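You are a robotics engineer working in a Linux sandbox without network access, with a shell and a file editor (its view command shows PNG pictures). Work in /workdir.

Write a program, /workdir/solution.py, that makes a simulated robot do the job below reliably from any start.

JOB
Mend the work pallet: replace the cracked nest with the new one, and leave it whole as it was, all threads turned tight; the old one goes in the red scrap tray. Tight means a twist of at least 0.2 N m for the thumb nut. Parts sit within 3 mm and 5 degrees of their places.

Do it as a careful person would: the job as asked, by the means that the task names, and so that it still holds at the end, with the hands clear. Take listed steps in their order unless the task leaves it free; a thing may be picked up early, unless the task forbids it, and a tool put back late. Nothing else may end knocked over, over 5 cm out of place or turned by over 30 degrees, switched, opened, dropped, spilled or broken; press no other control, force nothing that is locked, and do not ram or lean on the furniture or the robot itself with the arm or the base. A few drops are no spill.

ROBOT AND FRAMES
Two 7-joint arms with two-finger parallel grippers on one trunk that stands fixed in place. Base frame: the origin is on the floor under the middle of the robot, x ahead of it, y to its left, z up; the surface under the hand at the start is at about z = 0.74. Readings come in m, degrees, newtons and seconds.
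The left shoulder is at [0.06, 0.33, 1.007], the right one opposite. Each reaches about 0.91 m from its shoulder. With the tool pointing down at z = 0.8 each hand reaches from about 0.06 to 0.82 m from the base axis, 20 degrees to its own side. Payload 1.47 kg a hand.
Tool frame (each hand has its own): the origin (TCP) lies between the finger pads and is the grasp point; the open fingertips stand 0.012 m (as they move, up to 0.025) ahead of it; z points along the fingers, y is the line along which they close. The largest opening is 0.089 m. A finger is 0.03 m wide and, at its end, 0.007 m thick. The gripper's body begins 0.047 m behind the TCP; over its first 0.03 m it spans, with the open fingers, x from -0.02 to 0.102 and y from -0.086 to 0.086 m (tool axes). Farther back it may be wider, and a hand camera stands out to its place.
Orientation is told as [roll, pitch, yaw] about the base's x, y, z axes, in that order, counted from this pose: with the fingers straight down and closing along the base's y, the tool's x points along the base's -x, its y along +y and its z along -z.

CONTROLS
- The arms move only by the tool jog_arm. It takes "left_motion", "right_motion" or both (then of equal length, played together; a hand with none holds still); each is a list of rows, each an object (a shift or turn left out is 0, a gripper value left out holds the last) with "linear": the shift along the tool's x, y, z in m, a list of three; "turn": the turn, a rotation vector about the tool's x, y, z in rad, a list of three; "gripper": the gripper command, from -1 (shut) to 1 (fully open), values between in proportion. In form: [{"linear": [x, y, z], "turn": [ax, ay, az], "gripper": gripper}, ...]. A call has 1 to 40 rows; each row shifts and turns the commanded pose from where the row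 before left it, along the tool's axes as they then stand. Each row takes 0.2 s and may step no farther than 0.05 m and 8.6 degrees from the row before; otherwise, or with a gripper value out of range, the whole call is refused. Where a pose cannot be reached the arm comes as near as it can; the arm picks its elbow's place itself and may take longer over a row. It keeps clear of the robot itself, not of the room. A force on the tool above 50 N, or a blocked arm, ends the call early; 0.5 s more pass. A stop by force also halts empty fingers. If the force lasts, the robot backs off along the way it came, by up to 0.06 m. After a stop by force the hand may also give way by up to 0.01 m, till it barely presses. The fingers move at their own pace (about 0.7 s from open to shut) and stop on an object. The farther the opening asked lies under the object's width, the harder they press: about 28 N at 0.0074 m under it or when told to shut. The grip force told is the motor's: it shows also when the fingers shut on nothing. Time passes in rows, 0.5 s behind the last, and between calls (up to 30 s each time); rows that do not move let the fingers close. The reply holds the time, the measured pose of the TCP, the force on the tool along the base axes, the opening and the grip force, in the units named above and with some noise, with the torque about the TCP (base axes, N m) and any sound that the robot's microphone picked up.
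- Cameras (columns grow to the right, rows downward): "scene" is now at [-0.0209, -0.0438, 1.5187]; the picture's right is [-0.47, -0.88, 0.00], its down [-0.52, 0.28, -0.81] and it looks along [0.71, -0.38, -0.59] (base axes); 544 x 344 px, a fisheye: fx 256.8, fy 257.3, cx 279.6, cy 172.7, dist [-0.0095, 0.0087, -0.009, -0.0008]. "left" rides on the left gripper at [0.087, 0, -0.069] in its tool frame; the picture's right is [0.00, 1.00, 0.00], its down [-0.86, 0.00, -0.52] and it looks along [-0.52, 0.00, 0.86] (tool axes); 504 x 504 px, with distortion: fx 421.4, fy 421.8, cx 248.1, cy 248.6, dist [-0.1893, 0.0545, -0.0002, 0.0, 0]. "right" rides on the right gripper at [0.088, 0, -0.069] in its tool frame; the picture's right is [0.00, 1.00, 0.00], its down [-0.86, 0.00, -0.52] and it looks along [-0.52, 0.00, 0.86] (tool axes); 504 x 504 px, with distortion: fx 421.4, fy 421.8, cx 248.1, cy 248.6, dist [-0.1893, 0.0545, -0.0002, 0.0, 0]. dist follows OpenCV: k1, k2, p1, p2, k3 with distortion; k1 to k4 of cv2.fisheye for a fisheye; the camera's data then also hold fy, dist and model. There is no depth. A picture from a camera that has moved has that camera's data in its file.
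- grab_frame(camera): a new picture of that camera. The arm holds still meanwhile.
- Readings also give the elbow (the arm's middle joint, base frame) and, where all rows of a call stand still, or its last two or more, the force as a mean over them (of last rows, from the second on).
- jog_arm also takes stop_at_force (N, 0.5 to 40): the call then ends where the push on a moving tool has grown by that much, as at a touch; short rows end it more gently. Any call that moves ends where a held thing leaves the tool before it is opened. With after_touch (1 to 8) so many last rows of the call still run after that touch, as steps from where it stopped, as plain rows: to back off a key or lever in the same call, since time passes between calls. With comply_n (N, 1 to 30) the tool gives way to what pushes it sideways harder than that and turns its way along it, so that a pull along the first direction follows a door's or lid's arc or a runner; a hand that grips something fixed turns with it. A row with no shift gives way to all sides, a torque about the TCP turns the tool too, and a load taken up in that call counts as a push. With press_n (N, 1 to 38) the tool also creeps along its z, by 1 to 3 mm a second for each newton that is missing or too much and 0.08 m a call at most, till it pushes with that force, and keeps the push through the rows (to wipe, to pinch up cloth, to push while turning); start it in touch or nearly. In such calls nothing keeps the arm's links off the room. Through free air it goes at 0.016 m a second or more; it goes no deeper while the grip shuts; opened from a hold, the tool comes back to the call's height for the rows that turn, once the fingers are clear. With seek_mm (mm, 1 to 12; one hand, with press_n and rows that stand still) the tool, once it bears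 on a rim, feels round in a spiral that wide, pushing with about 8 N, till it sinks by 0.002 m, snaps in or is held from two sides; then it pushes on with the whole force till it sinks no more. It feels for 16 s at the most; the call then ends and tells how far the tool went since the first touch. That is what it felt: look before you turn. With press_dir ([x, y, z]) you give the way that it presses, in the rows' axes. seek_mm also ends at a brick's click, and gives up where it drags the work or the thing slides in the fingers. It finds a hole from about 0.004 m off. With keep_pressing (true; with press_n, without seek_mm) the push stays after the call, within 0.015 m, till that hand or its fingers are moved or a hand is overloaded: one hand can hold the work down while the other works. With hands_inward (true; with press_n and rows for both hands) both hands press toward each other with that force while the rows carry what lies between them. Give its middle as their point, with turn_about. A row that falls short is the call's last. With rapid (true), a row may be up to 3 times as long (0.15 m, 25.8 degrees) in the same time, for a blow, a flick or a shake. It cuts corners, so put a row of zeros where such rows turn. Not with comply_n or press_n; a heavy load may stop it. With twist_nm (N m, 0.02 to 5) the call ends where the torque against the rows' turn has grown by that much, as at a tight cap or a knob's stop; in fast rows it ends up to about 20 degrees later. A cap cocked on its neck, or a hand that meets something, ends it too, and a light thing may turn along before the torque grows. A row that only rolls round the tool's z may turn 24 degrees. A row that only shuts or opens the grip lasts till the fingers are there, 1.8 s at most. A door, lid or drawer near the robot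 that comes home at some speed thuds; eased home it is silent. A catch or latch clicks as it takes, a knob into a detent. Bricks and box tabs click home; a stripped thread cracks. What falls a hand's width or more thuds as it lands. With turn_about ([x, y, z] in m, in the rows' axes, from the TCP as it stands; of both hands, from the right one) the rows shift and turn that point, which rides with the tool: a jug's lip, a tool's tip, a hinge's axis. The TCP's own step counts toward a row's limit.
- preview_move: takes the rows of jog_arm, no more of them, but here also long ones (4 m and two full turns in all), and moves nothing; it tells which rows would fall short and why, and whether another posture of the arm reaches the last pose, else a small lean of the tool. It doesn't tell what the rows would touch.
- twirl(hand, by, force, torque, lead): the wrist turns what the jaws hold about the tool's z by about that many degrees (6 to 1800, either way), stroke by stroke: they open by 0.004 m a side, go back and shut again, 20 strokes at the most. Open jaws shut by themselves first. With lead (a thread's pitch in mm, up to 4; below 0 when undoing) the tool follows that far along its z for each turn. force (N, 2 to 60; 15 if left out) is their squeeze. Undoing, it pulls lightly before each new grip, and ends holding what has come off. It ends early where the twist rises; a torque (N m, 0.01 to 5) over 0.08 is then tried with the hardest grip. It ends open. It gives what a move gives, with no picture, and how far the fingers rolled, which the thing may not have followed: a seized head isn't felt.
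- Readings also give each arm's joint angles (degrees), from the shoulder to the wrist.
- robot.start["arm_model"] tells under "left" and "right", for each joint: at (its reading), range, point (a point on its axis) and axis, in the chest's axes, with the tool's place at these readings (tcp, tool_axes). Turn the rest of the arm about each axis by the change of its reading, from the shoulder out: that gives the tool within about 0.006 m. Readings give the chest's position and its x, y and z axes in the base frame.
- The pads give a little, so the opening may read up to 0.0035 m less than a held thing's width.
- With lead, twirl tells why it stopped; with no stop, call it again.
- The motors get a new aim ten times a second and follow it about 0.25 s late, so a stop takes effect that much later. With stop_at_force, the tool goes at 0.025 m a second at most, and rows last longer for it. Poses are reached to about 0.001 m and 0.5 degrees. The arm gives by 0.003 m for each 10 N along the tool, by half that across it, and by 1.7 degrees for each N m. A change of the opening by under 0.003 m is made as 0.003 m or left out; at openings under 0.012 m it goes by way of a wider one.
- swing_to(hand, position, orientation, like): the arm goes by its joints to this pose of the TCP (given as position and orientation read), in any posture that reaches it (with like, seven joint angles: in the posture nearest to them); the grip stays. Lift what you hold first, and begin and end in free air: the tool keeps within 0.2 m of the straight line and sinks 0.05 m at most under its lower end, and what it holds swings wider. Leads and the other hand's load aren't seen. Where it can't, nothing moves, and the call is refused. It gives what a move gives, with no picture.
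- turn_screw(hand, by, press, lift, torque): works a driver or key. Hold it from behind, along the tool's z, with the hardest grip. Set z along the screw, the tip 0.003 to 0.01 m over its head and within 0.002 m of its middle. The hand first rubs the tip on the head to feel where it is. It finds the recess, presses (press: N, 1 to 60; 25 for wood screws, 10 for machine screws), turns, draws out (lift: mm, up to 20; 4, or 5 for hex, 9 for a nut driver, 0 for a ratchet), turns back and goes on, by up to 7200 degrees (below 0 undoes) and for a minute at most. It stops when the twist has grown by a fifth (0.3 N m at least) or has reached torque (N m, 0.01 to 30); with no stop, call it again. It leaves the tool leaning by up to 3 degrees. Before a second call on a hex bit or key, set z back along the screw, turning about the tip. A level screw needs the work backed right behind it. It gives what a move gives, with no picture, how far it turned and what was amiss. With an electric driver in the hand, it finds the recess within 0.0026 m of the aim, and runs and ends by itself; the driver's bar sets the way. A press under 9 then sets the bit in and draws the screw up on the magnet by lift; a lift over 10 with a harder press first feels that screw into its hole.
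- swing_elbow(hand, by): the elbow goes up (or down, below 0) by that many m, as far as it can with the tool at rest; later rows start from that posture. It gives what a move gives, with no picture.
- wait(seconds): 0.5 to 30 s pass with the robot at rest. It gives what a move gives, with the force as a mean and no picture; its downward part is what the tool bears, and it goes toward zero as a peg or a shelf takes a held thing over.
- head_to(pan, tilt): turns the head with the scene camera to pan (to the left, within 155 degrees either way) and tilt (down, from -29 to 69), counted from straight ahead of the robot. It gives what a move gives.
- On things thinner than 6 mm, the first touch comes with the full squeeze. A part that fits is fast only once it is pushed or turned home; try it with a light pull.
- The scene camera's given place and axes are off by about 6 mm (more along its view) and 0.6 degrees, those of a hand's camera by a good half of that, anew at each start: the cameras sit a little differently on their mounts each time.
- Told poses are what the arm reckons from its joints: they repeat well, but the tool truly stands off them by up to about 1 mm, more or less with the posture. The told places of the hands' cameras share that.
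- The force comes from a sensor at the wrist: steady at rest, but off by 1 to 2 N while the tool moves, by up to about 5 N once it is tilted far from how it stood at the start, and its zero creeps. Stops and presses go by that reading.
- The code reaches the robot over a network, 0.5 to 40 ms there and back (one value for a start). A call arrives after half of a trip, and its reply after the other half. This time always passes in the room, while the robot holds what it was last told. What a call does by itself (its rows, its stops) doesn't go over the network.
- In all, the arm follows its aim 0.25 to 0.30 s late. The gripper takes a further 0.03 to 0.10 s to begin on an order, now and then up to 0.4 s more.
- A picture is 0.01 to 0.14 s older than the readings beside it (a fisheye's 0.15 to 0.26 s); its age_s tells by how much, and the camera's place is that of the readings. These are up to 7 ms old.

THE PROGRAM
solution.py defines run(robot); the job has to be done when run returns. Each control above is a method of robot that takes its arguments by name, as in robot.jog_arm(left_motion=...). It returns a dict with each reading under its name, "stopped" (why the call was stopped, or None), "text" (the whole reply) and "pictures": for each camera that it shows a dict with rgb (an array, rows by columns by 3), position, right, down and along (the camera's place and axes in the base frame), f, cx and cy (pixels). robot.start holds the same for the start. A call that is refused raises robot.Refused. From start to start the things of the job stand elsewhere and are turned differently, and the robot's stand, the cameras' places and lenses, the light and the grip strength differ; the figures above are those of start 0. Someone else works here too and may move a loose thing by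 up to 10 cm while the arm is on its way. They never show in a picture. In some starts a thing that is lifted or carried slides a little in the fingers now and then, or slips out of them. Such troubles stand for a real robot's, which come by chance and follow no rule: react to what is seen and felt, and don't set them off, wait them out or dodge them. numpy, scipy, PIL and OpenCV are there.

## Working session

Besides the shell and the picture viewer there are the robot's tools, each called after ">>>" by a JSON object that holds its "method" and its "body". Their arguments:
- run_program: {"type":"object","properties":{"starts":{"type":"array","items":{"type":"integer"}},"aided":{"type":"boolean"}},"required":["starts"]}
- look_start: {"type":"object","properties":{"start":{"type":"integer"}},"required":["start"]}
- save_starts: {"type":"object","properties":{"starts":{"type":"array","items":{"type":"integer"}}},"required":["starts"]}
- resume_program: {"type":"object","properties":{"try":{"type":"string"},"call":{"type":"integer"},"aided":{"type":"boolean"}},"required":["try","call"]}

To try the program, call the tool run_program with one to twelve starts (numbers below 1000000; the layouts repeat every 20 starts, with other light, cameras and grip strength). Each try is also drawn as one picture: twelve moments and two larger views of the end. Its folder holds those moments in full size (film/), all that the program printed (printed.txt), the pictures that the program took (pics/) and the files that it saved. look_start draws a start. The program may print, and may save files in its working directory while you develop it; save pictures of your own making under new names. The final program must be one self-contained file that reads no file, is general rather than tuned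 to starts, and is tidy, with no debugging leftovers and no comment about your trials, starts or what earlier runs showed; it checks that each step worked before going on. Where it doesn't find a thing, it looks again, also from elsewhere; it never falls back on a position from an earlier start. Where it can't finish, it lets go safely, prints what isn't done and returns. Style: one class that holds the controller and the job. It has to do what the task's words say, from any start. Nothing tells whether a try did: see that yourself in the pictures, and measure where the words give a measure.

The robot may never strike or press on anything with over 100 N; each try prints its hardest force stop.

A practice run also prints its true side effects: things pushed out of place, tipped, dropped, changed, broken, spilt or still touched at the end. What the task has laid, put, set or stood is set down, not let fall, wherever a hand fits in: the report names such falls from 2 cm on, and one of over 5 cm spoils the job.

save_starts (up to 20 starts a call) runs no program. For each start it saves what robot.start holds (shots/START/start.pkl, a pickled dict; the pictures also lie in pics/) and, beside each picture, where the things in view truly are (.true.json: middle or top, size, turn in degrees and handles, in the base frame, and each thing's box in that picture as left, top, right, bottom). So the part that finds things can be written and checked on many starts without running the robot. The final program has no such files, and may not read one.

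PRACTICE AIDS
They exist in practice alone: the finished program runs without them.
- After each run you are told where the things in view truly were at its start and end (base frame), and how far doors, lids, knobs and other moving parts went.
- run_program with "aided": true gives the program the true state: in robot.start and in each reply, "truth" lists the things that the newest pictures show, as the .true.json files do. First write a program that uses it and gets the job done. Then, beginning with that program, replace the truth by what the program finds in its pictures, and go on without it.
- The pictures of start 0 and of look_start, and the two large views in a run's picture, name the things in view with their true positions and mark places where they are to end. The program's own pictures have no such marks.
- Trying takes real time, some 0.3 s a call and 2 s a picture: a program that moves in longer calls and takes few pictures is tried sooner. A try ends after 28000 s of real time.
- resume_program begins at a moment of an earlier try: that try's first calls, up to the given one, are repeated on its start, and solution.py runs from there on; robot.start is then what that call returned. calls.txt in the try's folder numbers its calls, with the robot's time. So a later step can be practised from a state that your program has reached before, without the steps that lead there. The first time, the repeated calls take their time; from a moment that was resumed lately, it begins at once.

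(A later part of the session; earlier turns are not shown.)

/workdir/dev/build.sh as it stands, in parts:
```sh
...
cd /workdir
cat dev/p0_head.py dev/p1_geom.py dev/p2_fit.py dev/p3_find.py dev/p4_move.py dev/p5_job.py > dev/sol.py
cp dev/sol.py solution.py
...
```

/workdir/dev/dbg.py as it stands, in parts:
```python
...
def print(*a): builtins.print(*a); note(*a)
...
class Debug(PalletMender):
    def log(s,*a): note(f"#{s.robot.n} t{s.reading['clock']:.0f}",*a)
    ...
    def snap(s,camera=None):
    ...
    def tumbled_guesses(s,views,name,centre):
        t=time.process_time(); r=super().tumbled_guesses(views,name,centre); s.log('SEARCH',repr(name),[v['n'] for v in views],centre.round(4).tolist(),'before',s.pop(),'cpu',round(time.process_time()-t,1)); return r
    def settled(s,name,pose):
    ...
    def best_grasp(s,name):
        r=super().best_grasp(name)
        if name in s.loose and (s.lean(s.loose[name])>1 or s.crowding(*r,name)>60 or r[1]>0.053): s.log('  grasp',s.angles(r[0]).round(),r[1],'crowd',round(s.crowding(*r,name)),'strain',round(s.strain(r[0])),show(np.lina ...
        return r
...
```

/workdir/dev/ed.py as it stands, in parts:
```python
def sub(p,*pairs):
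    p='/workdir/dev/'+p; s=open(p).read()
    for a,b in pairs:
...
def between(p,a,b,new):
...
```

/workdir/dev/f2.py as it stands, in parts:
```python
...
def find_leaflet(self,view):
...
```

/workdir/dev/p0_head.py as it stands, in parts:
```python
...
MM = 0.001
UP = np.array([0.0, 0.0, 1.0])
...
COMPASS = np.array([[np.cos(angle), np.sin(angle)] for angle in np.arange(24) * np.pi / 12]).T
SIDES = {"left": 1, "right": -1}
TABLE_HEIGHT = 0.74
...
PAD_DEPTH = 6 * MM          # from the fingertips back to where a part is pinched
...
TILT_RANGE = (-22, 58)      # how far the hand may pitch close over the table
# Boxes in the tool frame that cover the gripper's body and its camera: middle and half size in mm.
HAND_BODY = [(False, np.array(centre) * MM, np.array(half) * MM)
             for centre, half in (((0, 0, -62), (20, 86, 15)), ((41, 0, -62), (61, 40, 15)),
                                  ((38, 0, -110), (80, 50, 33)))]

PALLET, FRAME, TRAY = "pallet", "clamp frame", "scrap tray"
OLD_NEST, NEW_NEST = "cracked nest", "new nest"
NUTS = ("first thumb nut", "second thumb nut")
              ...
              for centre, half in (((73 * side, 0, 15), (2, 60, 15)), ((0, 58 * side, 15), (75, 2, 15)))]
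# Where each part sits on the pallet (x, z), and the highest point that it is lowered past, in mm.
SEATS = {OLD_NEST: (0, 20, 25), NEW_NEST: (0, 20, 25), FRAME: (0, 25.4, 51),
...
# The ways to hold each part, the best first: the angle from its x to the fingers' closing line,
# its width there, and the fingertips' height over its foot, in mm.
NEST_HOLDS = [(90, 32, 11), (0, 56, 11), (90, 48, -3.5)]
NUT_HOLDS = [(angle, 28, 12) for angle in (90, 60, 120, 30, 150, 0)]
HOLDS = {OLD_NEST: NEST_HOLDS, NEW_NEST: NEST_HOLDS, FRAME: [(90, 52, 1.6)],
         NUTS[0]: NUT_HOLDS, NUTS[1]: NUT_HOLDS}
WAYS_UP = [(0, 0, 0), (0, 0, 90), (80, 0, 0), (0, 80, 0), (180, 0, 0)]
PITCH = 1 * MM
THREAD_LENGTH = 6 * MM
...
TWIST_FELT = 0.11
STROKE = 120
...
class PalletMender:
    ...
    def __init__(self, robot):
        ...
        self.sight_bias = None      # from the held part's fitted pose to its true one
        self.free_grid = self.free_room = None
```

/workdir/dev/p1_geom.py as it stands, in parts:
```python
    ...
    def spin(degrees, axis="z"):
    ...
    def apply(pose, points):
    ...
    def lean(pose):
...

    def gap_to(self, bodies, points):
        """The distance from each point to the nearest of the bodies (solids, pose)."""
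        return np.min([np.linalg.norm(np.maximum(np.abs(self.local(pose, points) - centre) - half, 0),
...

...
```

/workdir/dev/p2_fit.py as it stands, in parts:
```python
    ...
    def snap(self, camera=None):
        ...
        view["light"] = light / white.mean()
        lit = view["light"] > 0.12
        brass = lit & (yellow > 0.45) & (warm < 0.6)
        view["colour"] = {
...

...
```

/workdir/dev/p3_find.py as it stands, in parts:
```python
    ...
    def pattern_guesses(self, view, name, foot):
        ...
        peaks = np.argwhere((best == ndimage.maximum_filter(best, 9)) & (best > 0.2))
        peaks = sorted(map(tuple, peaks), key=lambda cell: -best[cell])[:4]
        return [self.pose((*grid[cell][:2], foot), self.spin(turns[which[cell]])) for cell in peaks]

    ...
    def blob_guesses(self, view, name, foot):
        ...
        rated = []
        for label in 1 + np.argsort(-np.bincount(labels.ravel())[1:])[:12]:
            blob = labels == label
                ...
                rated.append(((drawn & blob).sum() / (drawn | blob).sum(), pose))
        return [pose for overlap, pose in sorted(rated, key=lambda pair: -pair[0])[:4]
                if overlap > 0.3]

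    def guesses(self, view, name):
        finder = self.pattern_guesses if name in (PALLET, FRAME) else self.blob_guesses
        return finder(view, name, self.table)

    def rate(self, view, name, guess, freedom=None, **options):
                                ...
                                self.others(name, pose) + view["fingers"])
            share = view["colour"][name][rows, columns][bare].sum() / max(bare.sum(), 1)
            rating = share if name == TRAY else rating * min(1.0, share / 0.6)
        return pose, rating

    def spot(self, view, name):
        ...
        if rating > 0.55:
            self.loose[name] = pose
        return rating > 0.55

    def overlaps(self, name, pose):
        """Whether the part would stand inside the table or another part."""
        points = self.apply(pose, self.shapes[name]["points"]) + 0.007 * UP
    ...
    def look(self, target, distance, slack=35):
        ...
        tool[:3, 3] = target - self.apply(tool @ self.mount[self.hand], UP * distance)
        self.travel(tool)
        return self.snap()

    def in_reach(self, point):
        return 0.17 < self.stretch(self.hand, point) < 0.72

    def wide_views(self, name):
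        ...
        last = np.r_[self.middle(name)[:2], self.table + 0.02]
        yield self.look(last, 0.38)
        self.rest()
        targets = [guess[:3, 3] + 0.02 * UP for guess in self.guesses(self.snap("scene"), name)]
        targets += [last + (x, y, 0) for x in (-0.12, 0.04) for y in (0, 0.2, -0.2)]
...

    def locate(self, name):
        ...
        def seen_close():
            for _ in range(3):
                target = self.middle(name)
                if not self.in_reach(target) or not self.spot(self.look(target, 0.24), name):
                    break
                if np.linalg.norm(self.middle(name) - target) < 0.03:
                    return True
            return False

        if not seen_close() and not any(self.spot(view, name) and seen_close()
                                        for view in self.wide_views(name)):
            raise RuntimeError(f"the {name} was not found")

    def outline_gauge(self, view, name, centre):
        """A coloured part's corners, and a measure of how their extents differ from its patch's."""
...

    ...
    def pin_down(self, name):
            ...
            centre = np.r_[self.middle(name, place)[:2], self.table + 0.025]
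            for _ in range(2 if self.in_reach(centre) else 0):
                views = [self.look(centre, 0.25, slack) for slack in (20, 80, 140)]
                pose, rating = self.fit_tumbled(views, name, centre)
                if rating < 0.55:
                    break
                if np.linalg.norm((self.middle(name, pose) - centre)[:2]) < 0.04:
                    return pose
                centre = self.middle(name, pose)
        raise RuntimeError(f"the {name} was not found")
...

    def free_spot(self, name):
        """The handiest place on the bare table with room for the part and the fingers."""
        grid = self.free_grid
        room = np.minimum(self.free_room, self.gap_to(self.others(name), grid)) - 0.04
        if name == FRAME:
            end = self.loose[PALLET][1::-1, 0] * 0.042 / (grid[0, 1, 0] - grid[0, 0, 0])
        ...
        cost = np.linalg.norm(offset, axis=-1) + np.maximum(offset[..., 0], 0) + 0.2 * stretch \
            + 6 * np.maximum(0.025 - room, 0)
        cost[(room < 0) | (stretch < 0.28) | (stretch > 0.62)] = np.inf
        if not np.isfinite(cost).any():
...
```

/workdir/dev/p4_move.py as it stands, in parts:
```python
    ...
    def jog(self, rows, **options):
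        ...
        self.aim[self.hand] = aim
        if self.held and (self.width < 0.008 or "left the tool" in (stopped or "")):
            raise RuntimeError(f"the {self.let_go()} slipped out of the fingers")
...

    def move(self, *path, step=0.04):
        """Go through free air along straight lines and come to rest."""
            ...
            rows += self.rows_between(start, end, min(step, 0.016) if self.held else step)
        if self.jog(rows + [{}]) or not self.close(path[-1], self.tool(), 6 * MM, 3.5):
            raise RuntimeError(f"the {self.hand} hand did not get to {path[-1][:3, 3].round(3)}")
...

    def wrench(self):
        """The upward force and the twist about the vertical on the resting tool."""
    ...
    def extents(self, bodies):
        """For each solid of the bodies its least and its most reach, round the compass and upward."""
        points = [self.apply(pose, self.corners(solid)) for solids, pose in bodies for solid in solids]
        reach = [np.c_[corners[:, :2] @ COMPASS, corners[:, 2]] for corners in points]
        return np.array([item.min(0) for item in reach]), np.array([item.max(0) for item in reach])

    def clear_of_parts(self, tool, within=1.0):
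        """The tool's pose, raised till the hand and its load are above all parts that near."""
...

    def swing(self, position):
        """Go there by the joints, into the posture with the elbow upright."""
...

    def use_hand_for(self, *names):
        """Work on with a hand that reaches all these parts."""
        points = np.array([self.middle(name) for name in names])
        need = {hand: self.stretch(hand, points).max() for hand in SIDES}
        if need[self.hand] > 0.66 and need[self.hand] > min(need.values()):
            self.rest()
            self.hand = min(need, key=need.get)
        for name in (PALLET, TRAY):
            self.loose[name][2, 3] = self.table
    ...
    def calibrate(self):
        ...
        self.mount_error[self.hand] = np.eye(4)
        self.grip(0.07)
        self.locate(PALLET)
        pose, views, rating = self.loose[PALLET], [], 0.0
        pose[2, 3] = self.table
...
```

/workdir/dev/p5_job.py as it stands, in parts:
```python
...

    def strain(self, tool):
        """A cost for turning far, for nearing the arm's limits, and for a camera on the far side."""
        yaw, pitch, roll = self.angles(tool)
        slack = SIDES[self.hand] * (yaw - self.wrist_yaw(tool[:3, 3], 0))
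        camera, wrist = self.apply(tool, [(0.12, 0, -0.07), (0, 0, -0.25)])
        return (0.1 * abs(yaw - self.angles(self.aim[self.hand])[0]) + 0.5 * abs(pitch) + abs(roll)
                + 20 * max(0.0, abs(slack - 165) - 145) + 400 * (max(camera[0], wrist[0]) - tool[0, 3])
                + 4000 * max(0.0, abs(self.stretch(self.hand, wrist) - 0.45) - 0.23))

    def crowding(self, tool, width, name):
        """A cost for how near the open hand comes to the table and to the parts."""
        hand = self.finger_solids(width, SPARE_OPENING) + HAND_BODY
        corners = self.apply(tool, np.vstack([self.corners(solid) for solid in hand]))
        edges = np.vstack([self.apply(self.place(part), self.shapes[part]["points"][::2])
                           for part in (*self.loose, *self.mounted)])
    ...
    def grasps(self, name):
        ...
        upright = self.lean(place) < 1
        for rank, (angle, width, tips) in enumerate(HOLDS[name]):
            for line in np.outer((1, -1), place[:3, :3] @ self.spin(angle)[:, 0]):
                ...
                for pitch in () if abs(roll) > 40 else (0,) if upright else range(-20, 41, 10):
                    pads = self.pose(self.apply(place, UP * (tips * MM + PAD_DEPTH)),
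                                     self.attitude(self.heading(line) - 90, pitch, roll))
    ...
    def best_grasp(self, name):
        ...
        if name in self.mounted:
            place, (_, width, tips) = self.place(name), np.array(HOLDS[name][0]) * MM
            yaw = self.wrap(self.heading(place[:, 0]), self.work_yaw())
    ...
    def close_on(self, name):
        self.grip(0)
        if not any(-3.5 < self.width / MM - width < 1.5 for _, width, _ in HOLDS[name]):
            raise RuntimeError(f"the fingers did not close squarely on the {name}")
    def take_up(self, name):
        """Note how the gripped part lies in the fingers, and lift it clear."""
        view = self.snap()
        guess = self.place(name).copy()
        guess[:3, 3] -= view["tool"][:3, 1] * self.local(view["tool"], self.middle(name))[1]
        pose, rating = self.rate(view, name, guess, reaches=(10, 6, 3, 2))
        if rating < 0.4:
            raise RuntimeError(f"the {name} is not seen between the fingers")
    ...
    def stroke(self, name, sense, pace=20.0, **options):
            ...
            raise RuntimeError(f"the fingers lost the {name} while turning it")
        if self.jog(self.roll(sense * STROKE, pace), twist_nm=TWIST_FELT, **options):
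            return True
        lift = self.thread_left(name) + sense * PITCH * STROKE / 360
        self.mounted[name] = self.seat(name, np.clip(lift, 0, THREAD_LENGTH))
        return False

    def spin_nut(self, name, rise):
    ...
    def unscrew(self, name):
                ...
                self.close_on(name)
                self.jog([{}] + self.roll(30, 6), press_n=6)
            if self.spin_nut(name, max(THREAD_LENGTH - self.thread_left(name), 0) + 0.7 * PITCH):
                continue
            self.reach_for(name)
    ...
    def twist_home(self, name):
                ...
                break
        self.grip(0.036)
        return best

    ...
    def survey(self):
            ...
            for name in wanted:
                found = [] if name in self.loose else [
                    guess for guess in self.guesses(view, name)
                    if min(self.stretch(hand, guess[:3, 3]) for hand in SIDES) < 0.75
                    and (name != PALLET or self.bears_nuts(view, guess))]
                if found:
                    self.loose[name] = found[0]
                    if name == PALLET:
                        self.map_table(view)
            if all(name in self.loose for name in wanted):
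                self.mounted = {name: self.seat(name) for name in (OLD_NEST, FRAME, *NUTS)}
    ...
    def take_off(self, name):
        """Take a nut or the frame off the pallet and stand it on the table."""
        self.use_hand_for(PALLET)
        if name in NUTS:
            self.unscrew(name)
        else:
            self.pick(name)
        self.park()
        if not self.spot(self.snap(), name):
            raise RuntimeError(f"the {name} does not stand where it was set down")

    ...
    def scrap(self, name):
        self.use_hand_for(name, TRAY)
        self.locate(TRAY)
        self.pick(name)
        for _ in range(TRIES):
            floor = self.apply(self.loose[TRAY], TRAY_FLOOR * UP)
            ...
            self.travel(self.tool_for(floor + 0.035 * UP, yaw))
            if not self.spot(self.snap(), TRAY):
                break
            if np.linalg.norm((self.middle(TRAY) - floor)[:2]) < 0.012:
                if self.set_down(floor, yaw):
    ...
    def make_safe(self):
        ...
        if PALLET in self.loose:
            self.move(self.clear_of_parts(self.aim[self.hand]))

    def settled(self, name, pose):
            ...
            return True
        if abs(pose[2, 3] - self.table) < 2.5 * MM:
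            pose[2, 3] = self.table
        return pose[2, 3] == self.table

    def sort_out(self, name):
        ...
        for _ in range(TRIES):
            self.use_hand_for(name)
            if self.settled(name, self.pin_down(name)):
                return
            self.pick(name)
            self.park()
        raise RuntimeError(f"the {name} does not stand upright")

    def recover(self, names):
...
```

```bash
cd /workdir/dev; cat > /tmp/e.py <<'E'
import sys; sys.path.insert(0,'/workdir/dev')
from ed import *
sub('p0_head.py',
('''# Boxes in the tool frame that cover the gripper's body and its camera: middle and half size in mm.''','''# Boxes in the tool frame that cover the gripper's body, camera and wrist: middle and half size in mm.'''),
('''((38, 0, -110), (80, 50, 33)))]''','''((38, 0, -110), (80, 50, 33)), ((0, 0, -210), (50, 50, 70)))]'''),
('''# Where each part sits''','''# The leaflet stands behind the work; the slab covers it and its prop, from the middle of its foot.
LEAFLET_WIDTH, LEAFLET_HEIGHT, LEAFLET_LEAN = 0.42, 0.297, 27
LEAFLET_SLAB = [(False, np.array([0.1, 0, LEAFLET_HEIGHT / 2]),
                 np.array([0.1, LEAFLET_WIDTH / 2, LEAFLET_HEIGHT / 2]))]
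# Where each part sits'''),
('''# its width there, and the fingertips' height over its foot, in mm.
NEST_HOLDS = [(90, 32, 11), (0, 56, 11), (90, 48, -3.5)]
NUT_HOLDS = [(angle, 28, 12) for angle in (90, 60, 120, 30, 150, 0)]
HOLDS = {OLD_NEST: NEST_HOLDS, NEW_NEST: NEST_HOLDS, FRAME: [(90, 52, 1.6)],
''','''# then in mm its width there, the fingertips' height over its foot, and the grip's place along its y.
NEST_HOLDS = [(90, 32, 11, 0), (0, 56, 11, 0), (90, 48, -3.5, 0)]
NUT_HOLDS = [(angle, 28, 12, 0) for angle in (90, 60, 120, 30, 150, 0)]
FRAME_HOLDS = [(90, 52, 1.6, 0), (90, 9.6, 1.6, 21.3), (90, 9.6, 1.6, -21.3)]
HOLDS = {OLD_NEST: NEST_HOLDS, NEW_NEST: NEST_HOLDS, FRAME: FRAME_HOLDS,
'''),
('''        self.free_grid = self.free_room = None
''','''        self.leaflet = self.pose((2.0, 0, TABLE_HEIGHT))        # far off until it is seen
        self.free_grid = self.free_room = None
'''))
sub('p2_fit.py',('''        lit = view["light"] > 0.12
''','''        view["glare"] = light > max(0.95 * light.max(), 1.1 * white.mean())
        lit = view["light"] > 0.12
'''))
sub('p3_find.py',
('''        peaks = sorted(map(tuple, peaks), key=lambda cell: -best[cell])[:4]
''','''        peaks = sorted(map(tuple, peaks), key=lambda cell: -best[cell])
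'''),
('[1:])[:12]:','[1:])[:24]:'),
('''sorted(rated, key=lambda pair: -pair[0])[:4]
                if overlap > 0.3]''','''sorted(rated, key=lambda pair: -pair[0]) if overlap > 0.3]'''),
('''        return finder(view, name, self.table)
''','''        return [pose for pose in finder(view, name, self.table) if self.on_bench(pose[:3, 3])][:4]

    def on_bench(self, point):
        """Whether a part can be there: not in the leaflet's pictures, and not at another workplace."""
        near = min(self.stretch(hand, point) for hand in SIDES) < 0.78 and abs(point[1]) < 0.6
        return near and self.gap_to([(LEAFLET_SLAB, self.leaflet)], point) > 0
'''),
('''            share = view["colour"][name][rows, columns][bare].sum() / max(bare.sum(), 1)
''','''            coloured = view["colour"][name] | (view["glare"] & (name in NUTS))
            share = coloured[rows, columns][bare].sum() / max(bare.sum(), 1)
'''),
('''        self.travel(tool)
        return self.snap()
''','''        self.travel(self.in_the_clear(tool), exact=False)
        return self.snap()
'''),
('''        return 0.17 < self.stretch(self.hand, point) < 0.72
''','''        return 0.17 < self.stretch(self.hand, point) < 0.74 and self.on_bench(point)
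'''),
('''        yield self.look(last, 0.38)
        self.rest()
''','''        if self.in_reach(last):
            yield self.look(last, 0.38)
        self.rest()
'''),
('''    def outline_gauge(''','''    def spot_below(self, name):
        """A view that shows what the held part is to go on, taken from higher up if need be."""
        for _ in range(3):
            view = self.snap()
            if self.spot(view, name):
                return view
            self.move(self.raised(self.aim[self.hand], 0.05))
        raise RuntimeError(f"the {name} is not seen under the {self.held}")

    def outline_gauge('''),
('''            for _ in range(2 if self.in_reach(centre) else 0):
                views = [self.look(centre, 0.25, slack) for slack in (20, 80, 140)]
                pose, rating = self.fit_tumbled(views, name, centre)
                if rating < 0.55:
                    break
                if np.linalg.norm((self.middle(name, pose) - centre)[:2]) < 0.04:
                    return pose
''','''            for _ in range(3):
                self.use_hand_at(centre)
                if not self.in_reach(centre):
                    break
                views = [self.look(centre, 0.25, slack) for slack in (20, 80, 140)]
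                pose, rating = self.fit_tumbled(views, name, centre)
                if rating < 0.55:
                    break
                if rating > 0.72 and np.linalg.norm((self.middle(name, pose) - centre)[:2]) < 0.04:
                    return pose
'''),
('''    def free_spot(self, name):''','''    def find_leaflet(self, view):
        """Note where the leaflet stands: a light, leaning sheet with print on it."""
        across, up = (grid.ravel() for grid in np.meshgrid(np.linspace(-1, 1, 15), np.linspace(-1, 1, 11)))
        rim = np.maximum(np.abs(across), np.abs(up)) == 1
        level = np.log(view["light"] + 0.05)
        printed = cv2.blur(np.minimum(np.abs(level - cv2.GaussianBlur(level, (0, 0), 2)), 0.08), (9, 9))
        leaning = self.spin(LEAFLET_LEAN, "y")

        def pixels(genes, margin):
            sheet = np.c_[0 * up, across * (LEAFLET_WIDTH / 2 + margin),
                          LEAFLET_HEIGHT / 2 + up * (LEAFLET_HEIGHT / 2 + margin)] @ leaning.T
            foot = np.c_[genes[:, :2], np.full(len(genes), self.table)]
            return self.project(view, sheet @ self.spin(-genes[:, 2:]) + foot[:, None])

        def misfit(genes, reach):
            within, beyond = (self.sample(level, pixels(genes, side * reach * MM)[:, rim]) for side in (-1, 1))
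            return -np.clip(within - beyond, -0.05, 0.1).mean(1) \\
                - 3 * self.sample(printed, pixels(genes, -0.02)).mean(1)

        best = self.evolve(misfit, np.r_[self.middle(PALLET)[:2] + (0.2, 0), 0], np.array([0.08, 0.15, 15]))
        if misfit(best[None], 6)[0] < -0.16:
            self.leaflet = self.pose((*best[:2], self.table), self.spin(best[2]) @ leaning)

    def free_spot(self, name):'''),
('''        room = np.minimum(self.free_room, self.gap_to(self.others(name), grid)) - 0.04
''','''        bodies = [*self.others(name), (LEAFLET_SLAB, self.leaflet)]
        room = np.minimum(self.free_room, self.gap_to(bodies, grid)) - 0.04
'''),
('''            + 6 * np.maximum(0.025 - room, 0)
''','''            + 6 * np.maximum(0.025 - room, 0) + 3 * np.maximum(0.34 - stretch, 0)
'''))
sub('p4_move.py',
('''    def move(self, *path, step=0.04):''','''    def move(self, *path, step=0.04, exact=True):'''),
('''or not self.close(path[-1], self.tool(), 6 * MM, 3.5):''','''or (exact and not self.close(path[-1], self.tool(), 6 * MM, 3.5)):'''),
('''    def wrench(self):''','''    def ease_off(self):
        """Let go of a nut after pressing on it; the arm then springs to its aim."""
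        self.grip(0.037)
        self.aim[self.hand] = self.tool()

    def wrench(self):'''))
between('p4_move.py','    def clear_of_parts','    def swing','''    def bulk(self, tool):
        """The hand and its load as bodies."""
        load = [(self.shapes[self.held]["solids"], tool @ self.in_hand)] if self.held else []
        return [(self.finger_solids(self.width) + HAND_BODY, tool), *load]

    def leaflet_gap(self, tool):
        return self.gap_to([(LEAFLET_SLAB, self.leaflet)], np.vstack(self.outlines(self.bulk(tool)))).min()

    def clear_of_parts(self, tool, within=1.0):
        """The tool's pose, raised till the hand and its load are above all parts that near."""
        least = self.extents(self.bulk(tool))[0]
        gaps = least[:, None] - self.extents(self.others(self.held))[1]
        lowest = gaps[gaps[..., :-1].max(2) < within, -1].min(initial=least[:, -1].min() - self.table - 0.004)
        return self.raised(tool, max(0.0, 0.008 - lowest))

    def in_the_clear(self, tool):
        """The tool's pose, raised over the parts and drawn back from the leaflet."""
        while self.leaflet_gap(clear := self.clear_of_parts(tool, 0.025 if self.held else 1.0)) < 0.03:
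            tool = self.pose(-0.01 * self.leaflet[:3, 0] * (1 - UP)) @ tool
        return clear

    def travel(self, target, exact=True):
        """Go up, over the parts and down; a load is kept as low as its way allows."""
        if self.hand in self.resting:
            self.resting.remove(self.hand)
            front = self.loose[PALLET][0, 3] - 0.03
            self.swing(np.array([front, np.clip(target[1, 3], -0.3, 0.3), self.table + 0.2]))
        start = self.aim[self.hand]
        if np.linalg.norm((target - start)[:2, 3]) < 0.01 and self.close(start, target, 1.0, 9):
            return self.move(target, exact=exact)
        ends = [self.raised(pose, self.table - pose[2, 3] if self.held else 0) for pose in (start, target)]
        way = [self.in_the_clear(pose) for pose in self.poses_between(*ends, 0.015 if self.held else 0.038)]
        way[0] = self.raised(way[0], max(0.0, start[2, 3] - way[0][2, 3]))
        rise, drop = (self.raised(end, max(0.0, near[2, 3] - end[2, 3]))
                      for end, near in ((start, way[0]), (target, way[-1])))
        path = [start, rise, *way, drop, target]
        self.move(*[pose for before, pose in zip(path, path[1:]) if not np.allclose(before, pose)], exact=exact)

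''')
sub('p4_move.py',('''        points = [self.apply(pose, self.corners(solid)) for solids, pose in bodies for solid in solids]
        reach = [np.c_[corners[:, :2] @ COMPASS, corners[:, 2]] for corners in points]
''','''        reach = [np.c_[corners[:, :2] @ COMPASS, corners[:, 2]] for corners in self.outlines(bodies)]
'''))
between('p4_move.py','    def use_hand_for','        if need[self.hand]','''    def use_hand_for(self, *names):
        self.use_hand_at(np.array([self.middle(name) for name in names]))

    def use_hand_at(self, points):
        """Work on with a hand that reaches all these points and keeps out of the other arm's way."""
        need = {hand: np.max(self.stretch(hand, points) + 2 * np.maximum(-side * points[..., 1] - 0.22, 0))
                for hand, side in SIDES.items()}
''')
sub('p1_geom.py',('''    def gap_to(''','''    def outlines(self, bodies):
        """The corners of each solid of the bodies (solids, pose)."""
        return [self.apply(pose, self.corners(solid)) for solids, pose in bodies for solid in solids]

    def gap_to('''),('nearest of the bodies (solids, pose).','nearest of the bodies.'))
between('p5_job.py','    def strain','    def crowding','''    def strain(self, tool):
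        """A cost for turning far, for nearing the leaflet or the arm's limits, and for a straight wrist."""
        yaw, pitch, roll = self.angles(tool)
        slack = SIDES[self.hand] * (yaw - self.wrist_yaw(tool[:3, 3], 0))
        tip, wrist = self.stretch(self.hand, self.apply(tool, [(0, 0, 0), (0, 0, -0.25)]))
        return (0.1 * abs(yaw - self.angles(self.aim[self.hand])[0]) + 0.5 * abs(pitch) + abs(roll)
                + 0.2 * abs(slack - 90) + 20 * max(0.0, abs(slack - 165) - 145)
                + 4000 * max(0.0, abs(wrist - 0.47) - 0.21) + 1500 * max(0.0, tip - wrist - 0.04)
                + 8000 * max(0.0, 0.04 - self.leaflet_gap(tool)))

''')
sub('p5_job.py',
('''        corners = self.apply(tool, np.vstack([self.corners(solid) for solid in hand]))
''','''        corners = np.vstack(self.outlines([(hand, tool)]))
'''),
('for rank, (angle, width, tips) in','for rank, (angle, width, tips, aside) in'),
('self.apply(place, UP * (tips * MM + PAD_DEPTH))','self.apply(place, (0, aside * MM, tips * MM + PAD_DEPTH))'),
('''(0 if name in NUTS else 40 * rank) + self.strain(pads) \\''','''(0 if name in NUTS else 250 if aside else 40 * rank) + self.strain(pads) \\'''),
('place, (_, width, tips) = ','place, (_, width, tips, _) = '),
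('for _, width, _ in HOLDS[name])','for _, width, *_ in HOLDS[name])'),
('''        guess[:3, 3] -= view["tool"][:3, 1] * self.local(view["tool"], self.middle(name))[1]
''','''        offsets = [self.local(view["tool"], self.middle(name))[1] - hold[3] * MM for hold in HOLDS[name]]
        guess[:3, 3] -= view["tool"][:3, 1] * min(offsets, key=abs)
'''),
('''                view = self.snap()
                self.check_held(view)
                if not self.spot(view, PALLET):
                    raise RuntimeError(f"the pallet is not seen under the {name}")
''','''                view = self.spot_below(PALLET)
                self.check_held(view)
'''),
('''        if self.jog(self.roll(sense * STROKE, pace), twist_nm=TWIST_FELT, **options):
            return True
        lift = self.thread_left(name) + sense * PITCH * STROKE / 360
        self.mounted[name] = self.seat(name, np.clip(lift, 0, THREAD_LENGTH))
        return False
''','''        resisted = self.jog(self.roll(sense * STROKE, pace), twist_nm=TWIST_FELT, **options)
        if "press_n" in options:
            self.ease_off()
        if not resisted:
            lift = self.thread_left(name) + sense * PITCH * STROKE / 360
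            self.mounted[name] = self.seat(name, np.clip(lift, 0, THREAD_LENGTH))
        return resisted
'''),
('''self.roll(30, 6), press_n=6)
''','''self.roll(30, 6), press_n=6)
                self.ease_off()
'''),
('''        self.grip(0.036)
''','''        self.ease_off()
'''),
('''                found = [] if name in self.loose else [
                    guess for guess in self.guesses(view, name)
                    if min(self.stretch(hand, guess[:3, 3]) for hand in SIDES) < 0.75
                    and (name != PALLET or self.bears_nuts(view, guess))]
''','''                found = [] if name in self.loose else [
                    guess for guess in self.guesses(view, name) if name != PALLET or self.bears_nuts(view, guess)]
'''),
('''                        self.map_table(view)
''','''                        self.find_leaflet(view)
                        self.map_table(view)
'''),
('''        self.locate(TRAY)
''','''        self.locate(TRAY)
        self.use_hand_for(name, TRAY)
'''),
('''            if not self.spot(self.snap(), TRAY):
                break
''','''            self.spot_below(TRAY)
'''),
('''        self.pick(name)
        self.put_on_pallet(''','''        self.pick(name)
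        if abs(self.in_hand[1, 3]) > 0.01:
            raise RuntimeError(f"the {name} is held by its edge and needs a new grip")
        self.put_on_pallet('''),
('''            self.move(self.clear_of_parts(self.aim[self.hand]))
''','''            self.move(self.clear_of_parts(self.aim[self.hand]), exact=False)
'''),
('''        self.loose[name] = pose
        if self.lean(pose) >''','''        self.loose[name] = pose
        lowest = np.vstack(self.outlines([(self.shapes[name]["solids"], pose)]))[:, 2].min() - self.table
        if lowest < 2.5 * MM:
            pose[2, 3] -= lowest
        if self.lean(pose) >'''),
('''        if abs(pose[2, 3] - self.table) < 2.5 * MM:
            pose[2, 3] = self.table
        return pose[2, 3] == self.table
''','''        if lowest < 2.5 * MM:
            pose[2, 3] = self.table
        return lowest < 2.5 * MM
'''),
('''            self.use_hand_for(name)
            if self.settled(name, self.pin_down(name)):
                return
            self.pick(name)
            self.park()
''','''            if self.settled(name, self.pin_down(name)):
                return
            self.pick(name)
            self.park()
            self.rest()
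'''),
('''            self.grip(0.07)
            self.locate(PALLET)
            for''','''            self.use_hand_for(PALLET)
            self.grip(0.07)
            self.locate(PALLET)
            for'''))
sub('p4_move.py',('self.width < 0.008','self.width < 0.004'))
sub('dbg.py',('''t=time.process_time(); r=super().tumbled_guesses(views,name,centre);''','''t=time.process_time(); r=list(super().tumbled_guesses(views,name,centre));'''),
("or r[1]>0.053)","or not 0.02<r[1]<0.053)"))
E
python3 /tmp/e.py; ./build.sh debug; cat t5.py | head -40
```

```text
from off import *
ims=[]
for i in range(20):
    m=at_start(i); v=m.snap('scene'); T={o['name']:o for o in json.load(open(f'/workdir/shots/{i}/pics/000_scene.true.json'))['things'] if 'centre' in o}
    out=[]; t=time.time()
    for n,k in((PALLET,'number four pallet'),(NEW_NEST,'new nest'),(TRAY,'red scrap tray')):
        g=[x for x in m.guesses(v,n) if n!=PALLET or m.bears_nuts(v,x)]
        if not g: out.append('NONE'); continue
        m.loose[n]=g[0]; out.append((np.round((g[0][:2,3]-T[k]['centre'][:2])*1000).tolist(),round(m.wrap(m.heading(g[0][:,0])-T[k]['yaw']))))
    m.map_table(v); im=v['rgb'][...,::-1].copy()
    for p,r in zip(m.project(v,m.free_grid[::2,::2].reshape(-1,3)),m.free_room[::2,::2].ravel()):
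        if r>0.045: cv2.circle(im,tuple(p.astype(int)),0,(0,200,0))
    for n in(*NUTS,FRAME):
        try: m.loose[n]=m.pose(m.free_spot(n),m.loose[PALLET][:3,:3]); im[m.silhouette(v,[(m.shapes[n]['solids'],m.loose[n])])]=(255,0,255)
        except RuntimeError as e: out.append(e)
    print(i,out,round(time.time()-t,1)); ims.append(im[30:300,70:470])
cv2.imwrite('/workdir/pics/m.png',np.vstack([np.hstack(ims[k:k+5]) for k in range(0,20,5)]))
```

```bash
cd /workdir/dev; cat > t9.py <<'E'
# offline survey check on all first scene pictures
from off import *
import glob
L=pickle.load(open('layouts.pkl','rb')); ims={}
for d in sorted(glob.glob('/workdir/runs/0[1-9]*')):
    fs=sorted(glob.glob(d+'/v*.pkl'))
    if not fs: continue
    m,v=load(d.split('/')[-1],int(fs[0][-7:-4]))
    if v['camera']!='scene': continue
    k=int(d.split('start')[1])%20; T={o['name']:o for o in m.truth or [] if 'centre' in o}; T={**L[k],**T}; out=[]; m.hand='left'
    for n,key in((PALLET,'number four pallet'),(NEW_NEST,'new nest'),(TRAY,'red scrap tray')):
        g=[x for x in m.guesses(v,n) if n!=PALLET or m.bears_nuts(v,x)]
        if not g: out.append('NONE'); continue
        m.loose[n]=g[0]; out.append(round(np.linalg.norm(g[0][:2,3]-T[key]['centre'][:2])*1000))
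        if n==PALLET: m.find_leaflet(v); m.map_table(v)
    im=v['rgb'][...,::-1].copy()
    for n in(*NUTS,FRAME):
        try: m.loose[n]=m.pose(m.free_spot(n),m.loose[PALLET][:3,:3]); im[m.silhouette(v,[(m.shapes[n]['solids'],m.loose[n])])]=(255,0,255); out.append(round(m.stretch('left',m.loose[n][:3,3]),2))
        except RuntimeError as e: out.append(e)
    pts=m.project(v,m.apply(m.leaflet,[(0,-.21,0),(0,.21,0),(0,.21,.297),(0,-.21,.297)])); cv2.polylines(im,[pts.astype(np.int32)],True,(0,0,255))
    m.mounted={n:m.seat(n) for n in (OLD_NEST,)}
    g,w=m.best_grasp(NEW_NEST); out+=['gap',round(m.leaflet_gap(g)*1000),w,round(m.strain(g)),round(m.crowding(g,w,NEW_NEST)),[round(m.leaflet_gap(m.over_stud(n,m.wrist_yaw(m.middle(PALLET),155)))*1000) for n in NUTS]]
    if k not in ims or max(out[:3])>25: print(k,out)
    ims[k]=im[30:250,130:420]
cv2.imwrite('/tmp/a.png',np.vstack([np.hstack([ims[i] for i in range(k,k+5)]) for k in range(0,20,5)]))
E
OMP_NUM_THREADS=1 python3 t9.py | sed 's/np.float64//g'
```

```text
13 [7, 8, 3, (0.34), (0.48), (0.56), 'gap', 138, 0.032, 32, 0, [151, 148]]
0 [11, 21, 15, (0.43), (0.42), (0.48), 'gap', 46, 0.032, 39, 0, [167, 146]]
1 [6, 9, 14, (0.36), (0.41), (0.44), 'gap', 188, 0.032, 41, 0, [59, 67]]
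2 [7, 10, 11, (0.34), (0.39), (0.38), 'gap', 242, 0.032, 30, 0, [84, 69]]
3 [20, 19, 25, (0.49), (0.43), (0.52), 'gap', 200, 0.032, 41, 0, [74, 127]]
10 [15, 8, 10, (0.51), (0.56), (0.46), 'gap', 85, 0.032, 26, 0, [105, 81]]
11 [11, 13, 15, (0.35), (0.34), (0.34), 'gap', 71, 0.056, 6, 0, [191, 125]]
12 [14, 10, 12, (0.35), (0.35), (0.43), 'gap', 159, 0.032, 24, 0, [155, 189]]
14 [6, 5, 6, (0.47), (0.32), (0.6), 'gap', 107, 0.032, 14, 0, [174, 196]]
19 [11, 7, 16, (0.47), (0.34), (0.55), 'gap', 18, 0.032, 180, 0, [192, 135]]
4 [14, 16, 16, (0.33), (0.4), (0.47), 'gap', 103, 0.032, 14, 0, [168, 98]]
5 [11, 15, 16, (0.41), (0.4), (0.58), 'gap', 166, 0.032, 13, 0, [169, 156]]
6 [13, 12, 11, (0.34), (0.51), (0.34), 'gap', 52, 0.056, 5, 0, [200, 190]]
7 [12, 13, 16, (0.39), (0.36), (0.5), 'gap', 57, 0.032, 30, 0, [142, 166]]
8 [16, 13, 12, (0.4), (0.34), (0.5), 'gap', 78, 0.032, 9, 0, [209, 199]]
9 [6, 4, 2, (0.34), (0.36), (0.58), 'gap', 62, 0.032, 14, 0, [164, 143]]
15 [16, 5, 13, (0.37), (0.38), (0.51), 'gap', 152, 0.032, 2, 0, [193, 113]]
16 [1, 2, 4, (0.42), (0.34), (0.53), 'gap', 125, 0.032, 14, 0, [224, 204]]
17 [11, 16, 16, (0.39), (0.35), (0.5), 'gap', 77, 0.032, 2, 0, [164, 164]]
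18 [2, 5, 16, (0.35), (0.43), (0.34), 'gap', 45, 0.032, 5, 0, [197, 154]]
```

View /tmp/a.png

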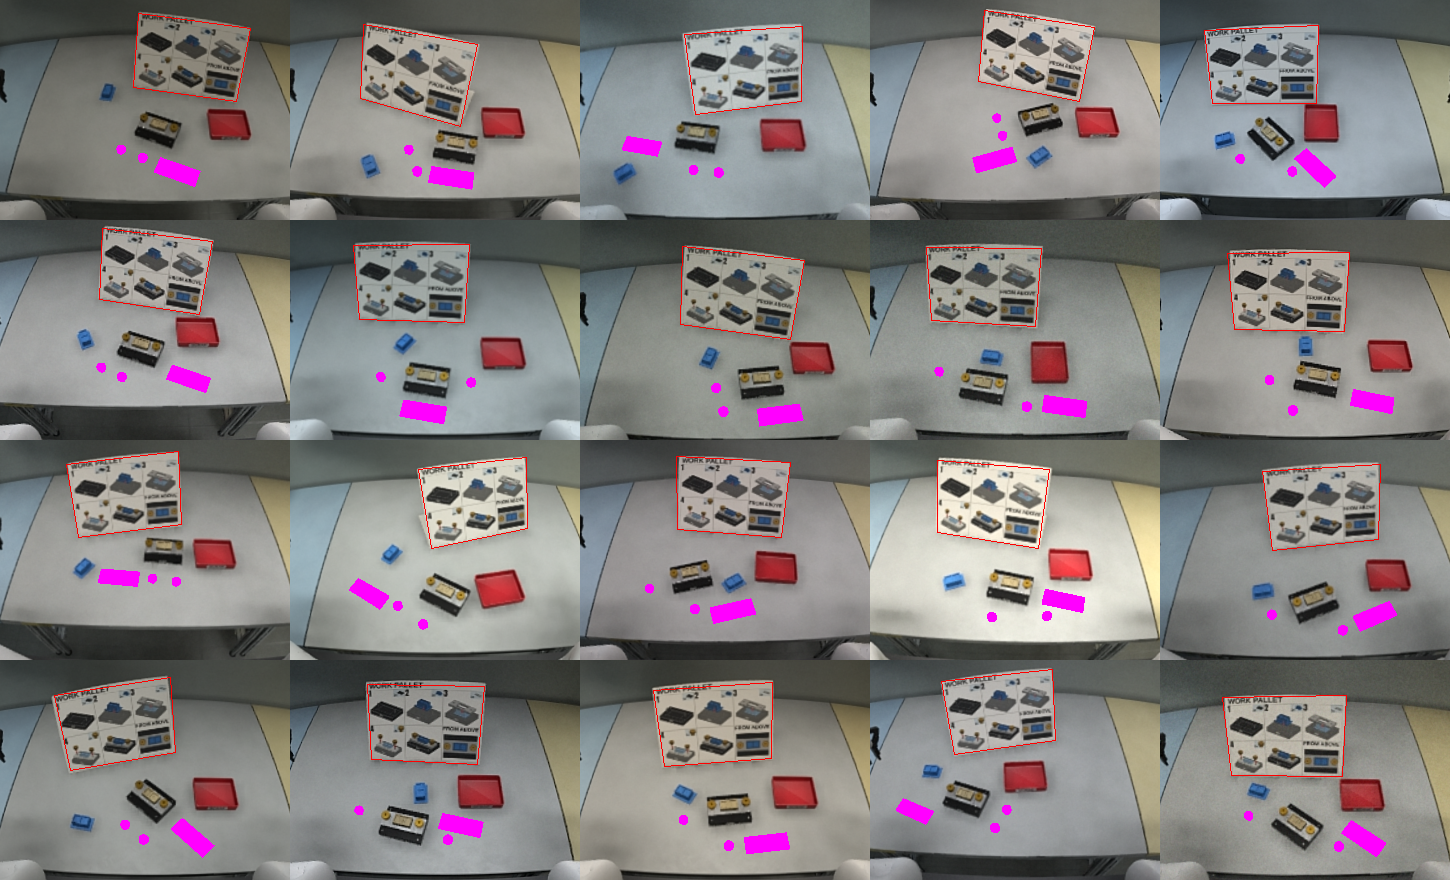

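```bash
cd /workdir/dev; sed -i 's/else 40 \* rank)/else 70 * rank)/' p5_job.py; DROPS=4 DROP=0.4 ./build.sh debug; tail -2 ../solution.py; du -sh ../runs; df -h /workdir | tail -1
```

```text
    d.run()
Debug.drops=4; DROP=0.4; MISHAPS=9
8.0G	../runs
/dev/vda        252G  9.5G   72G  12% /
```

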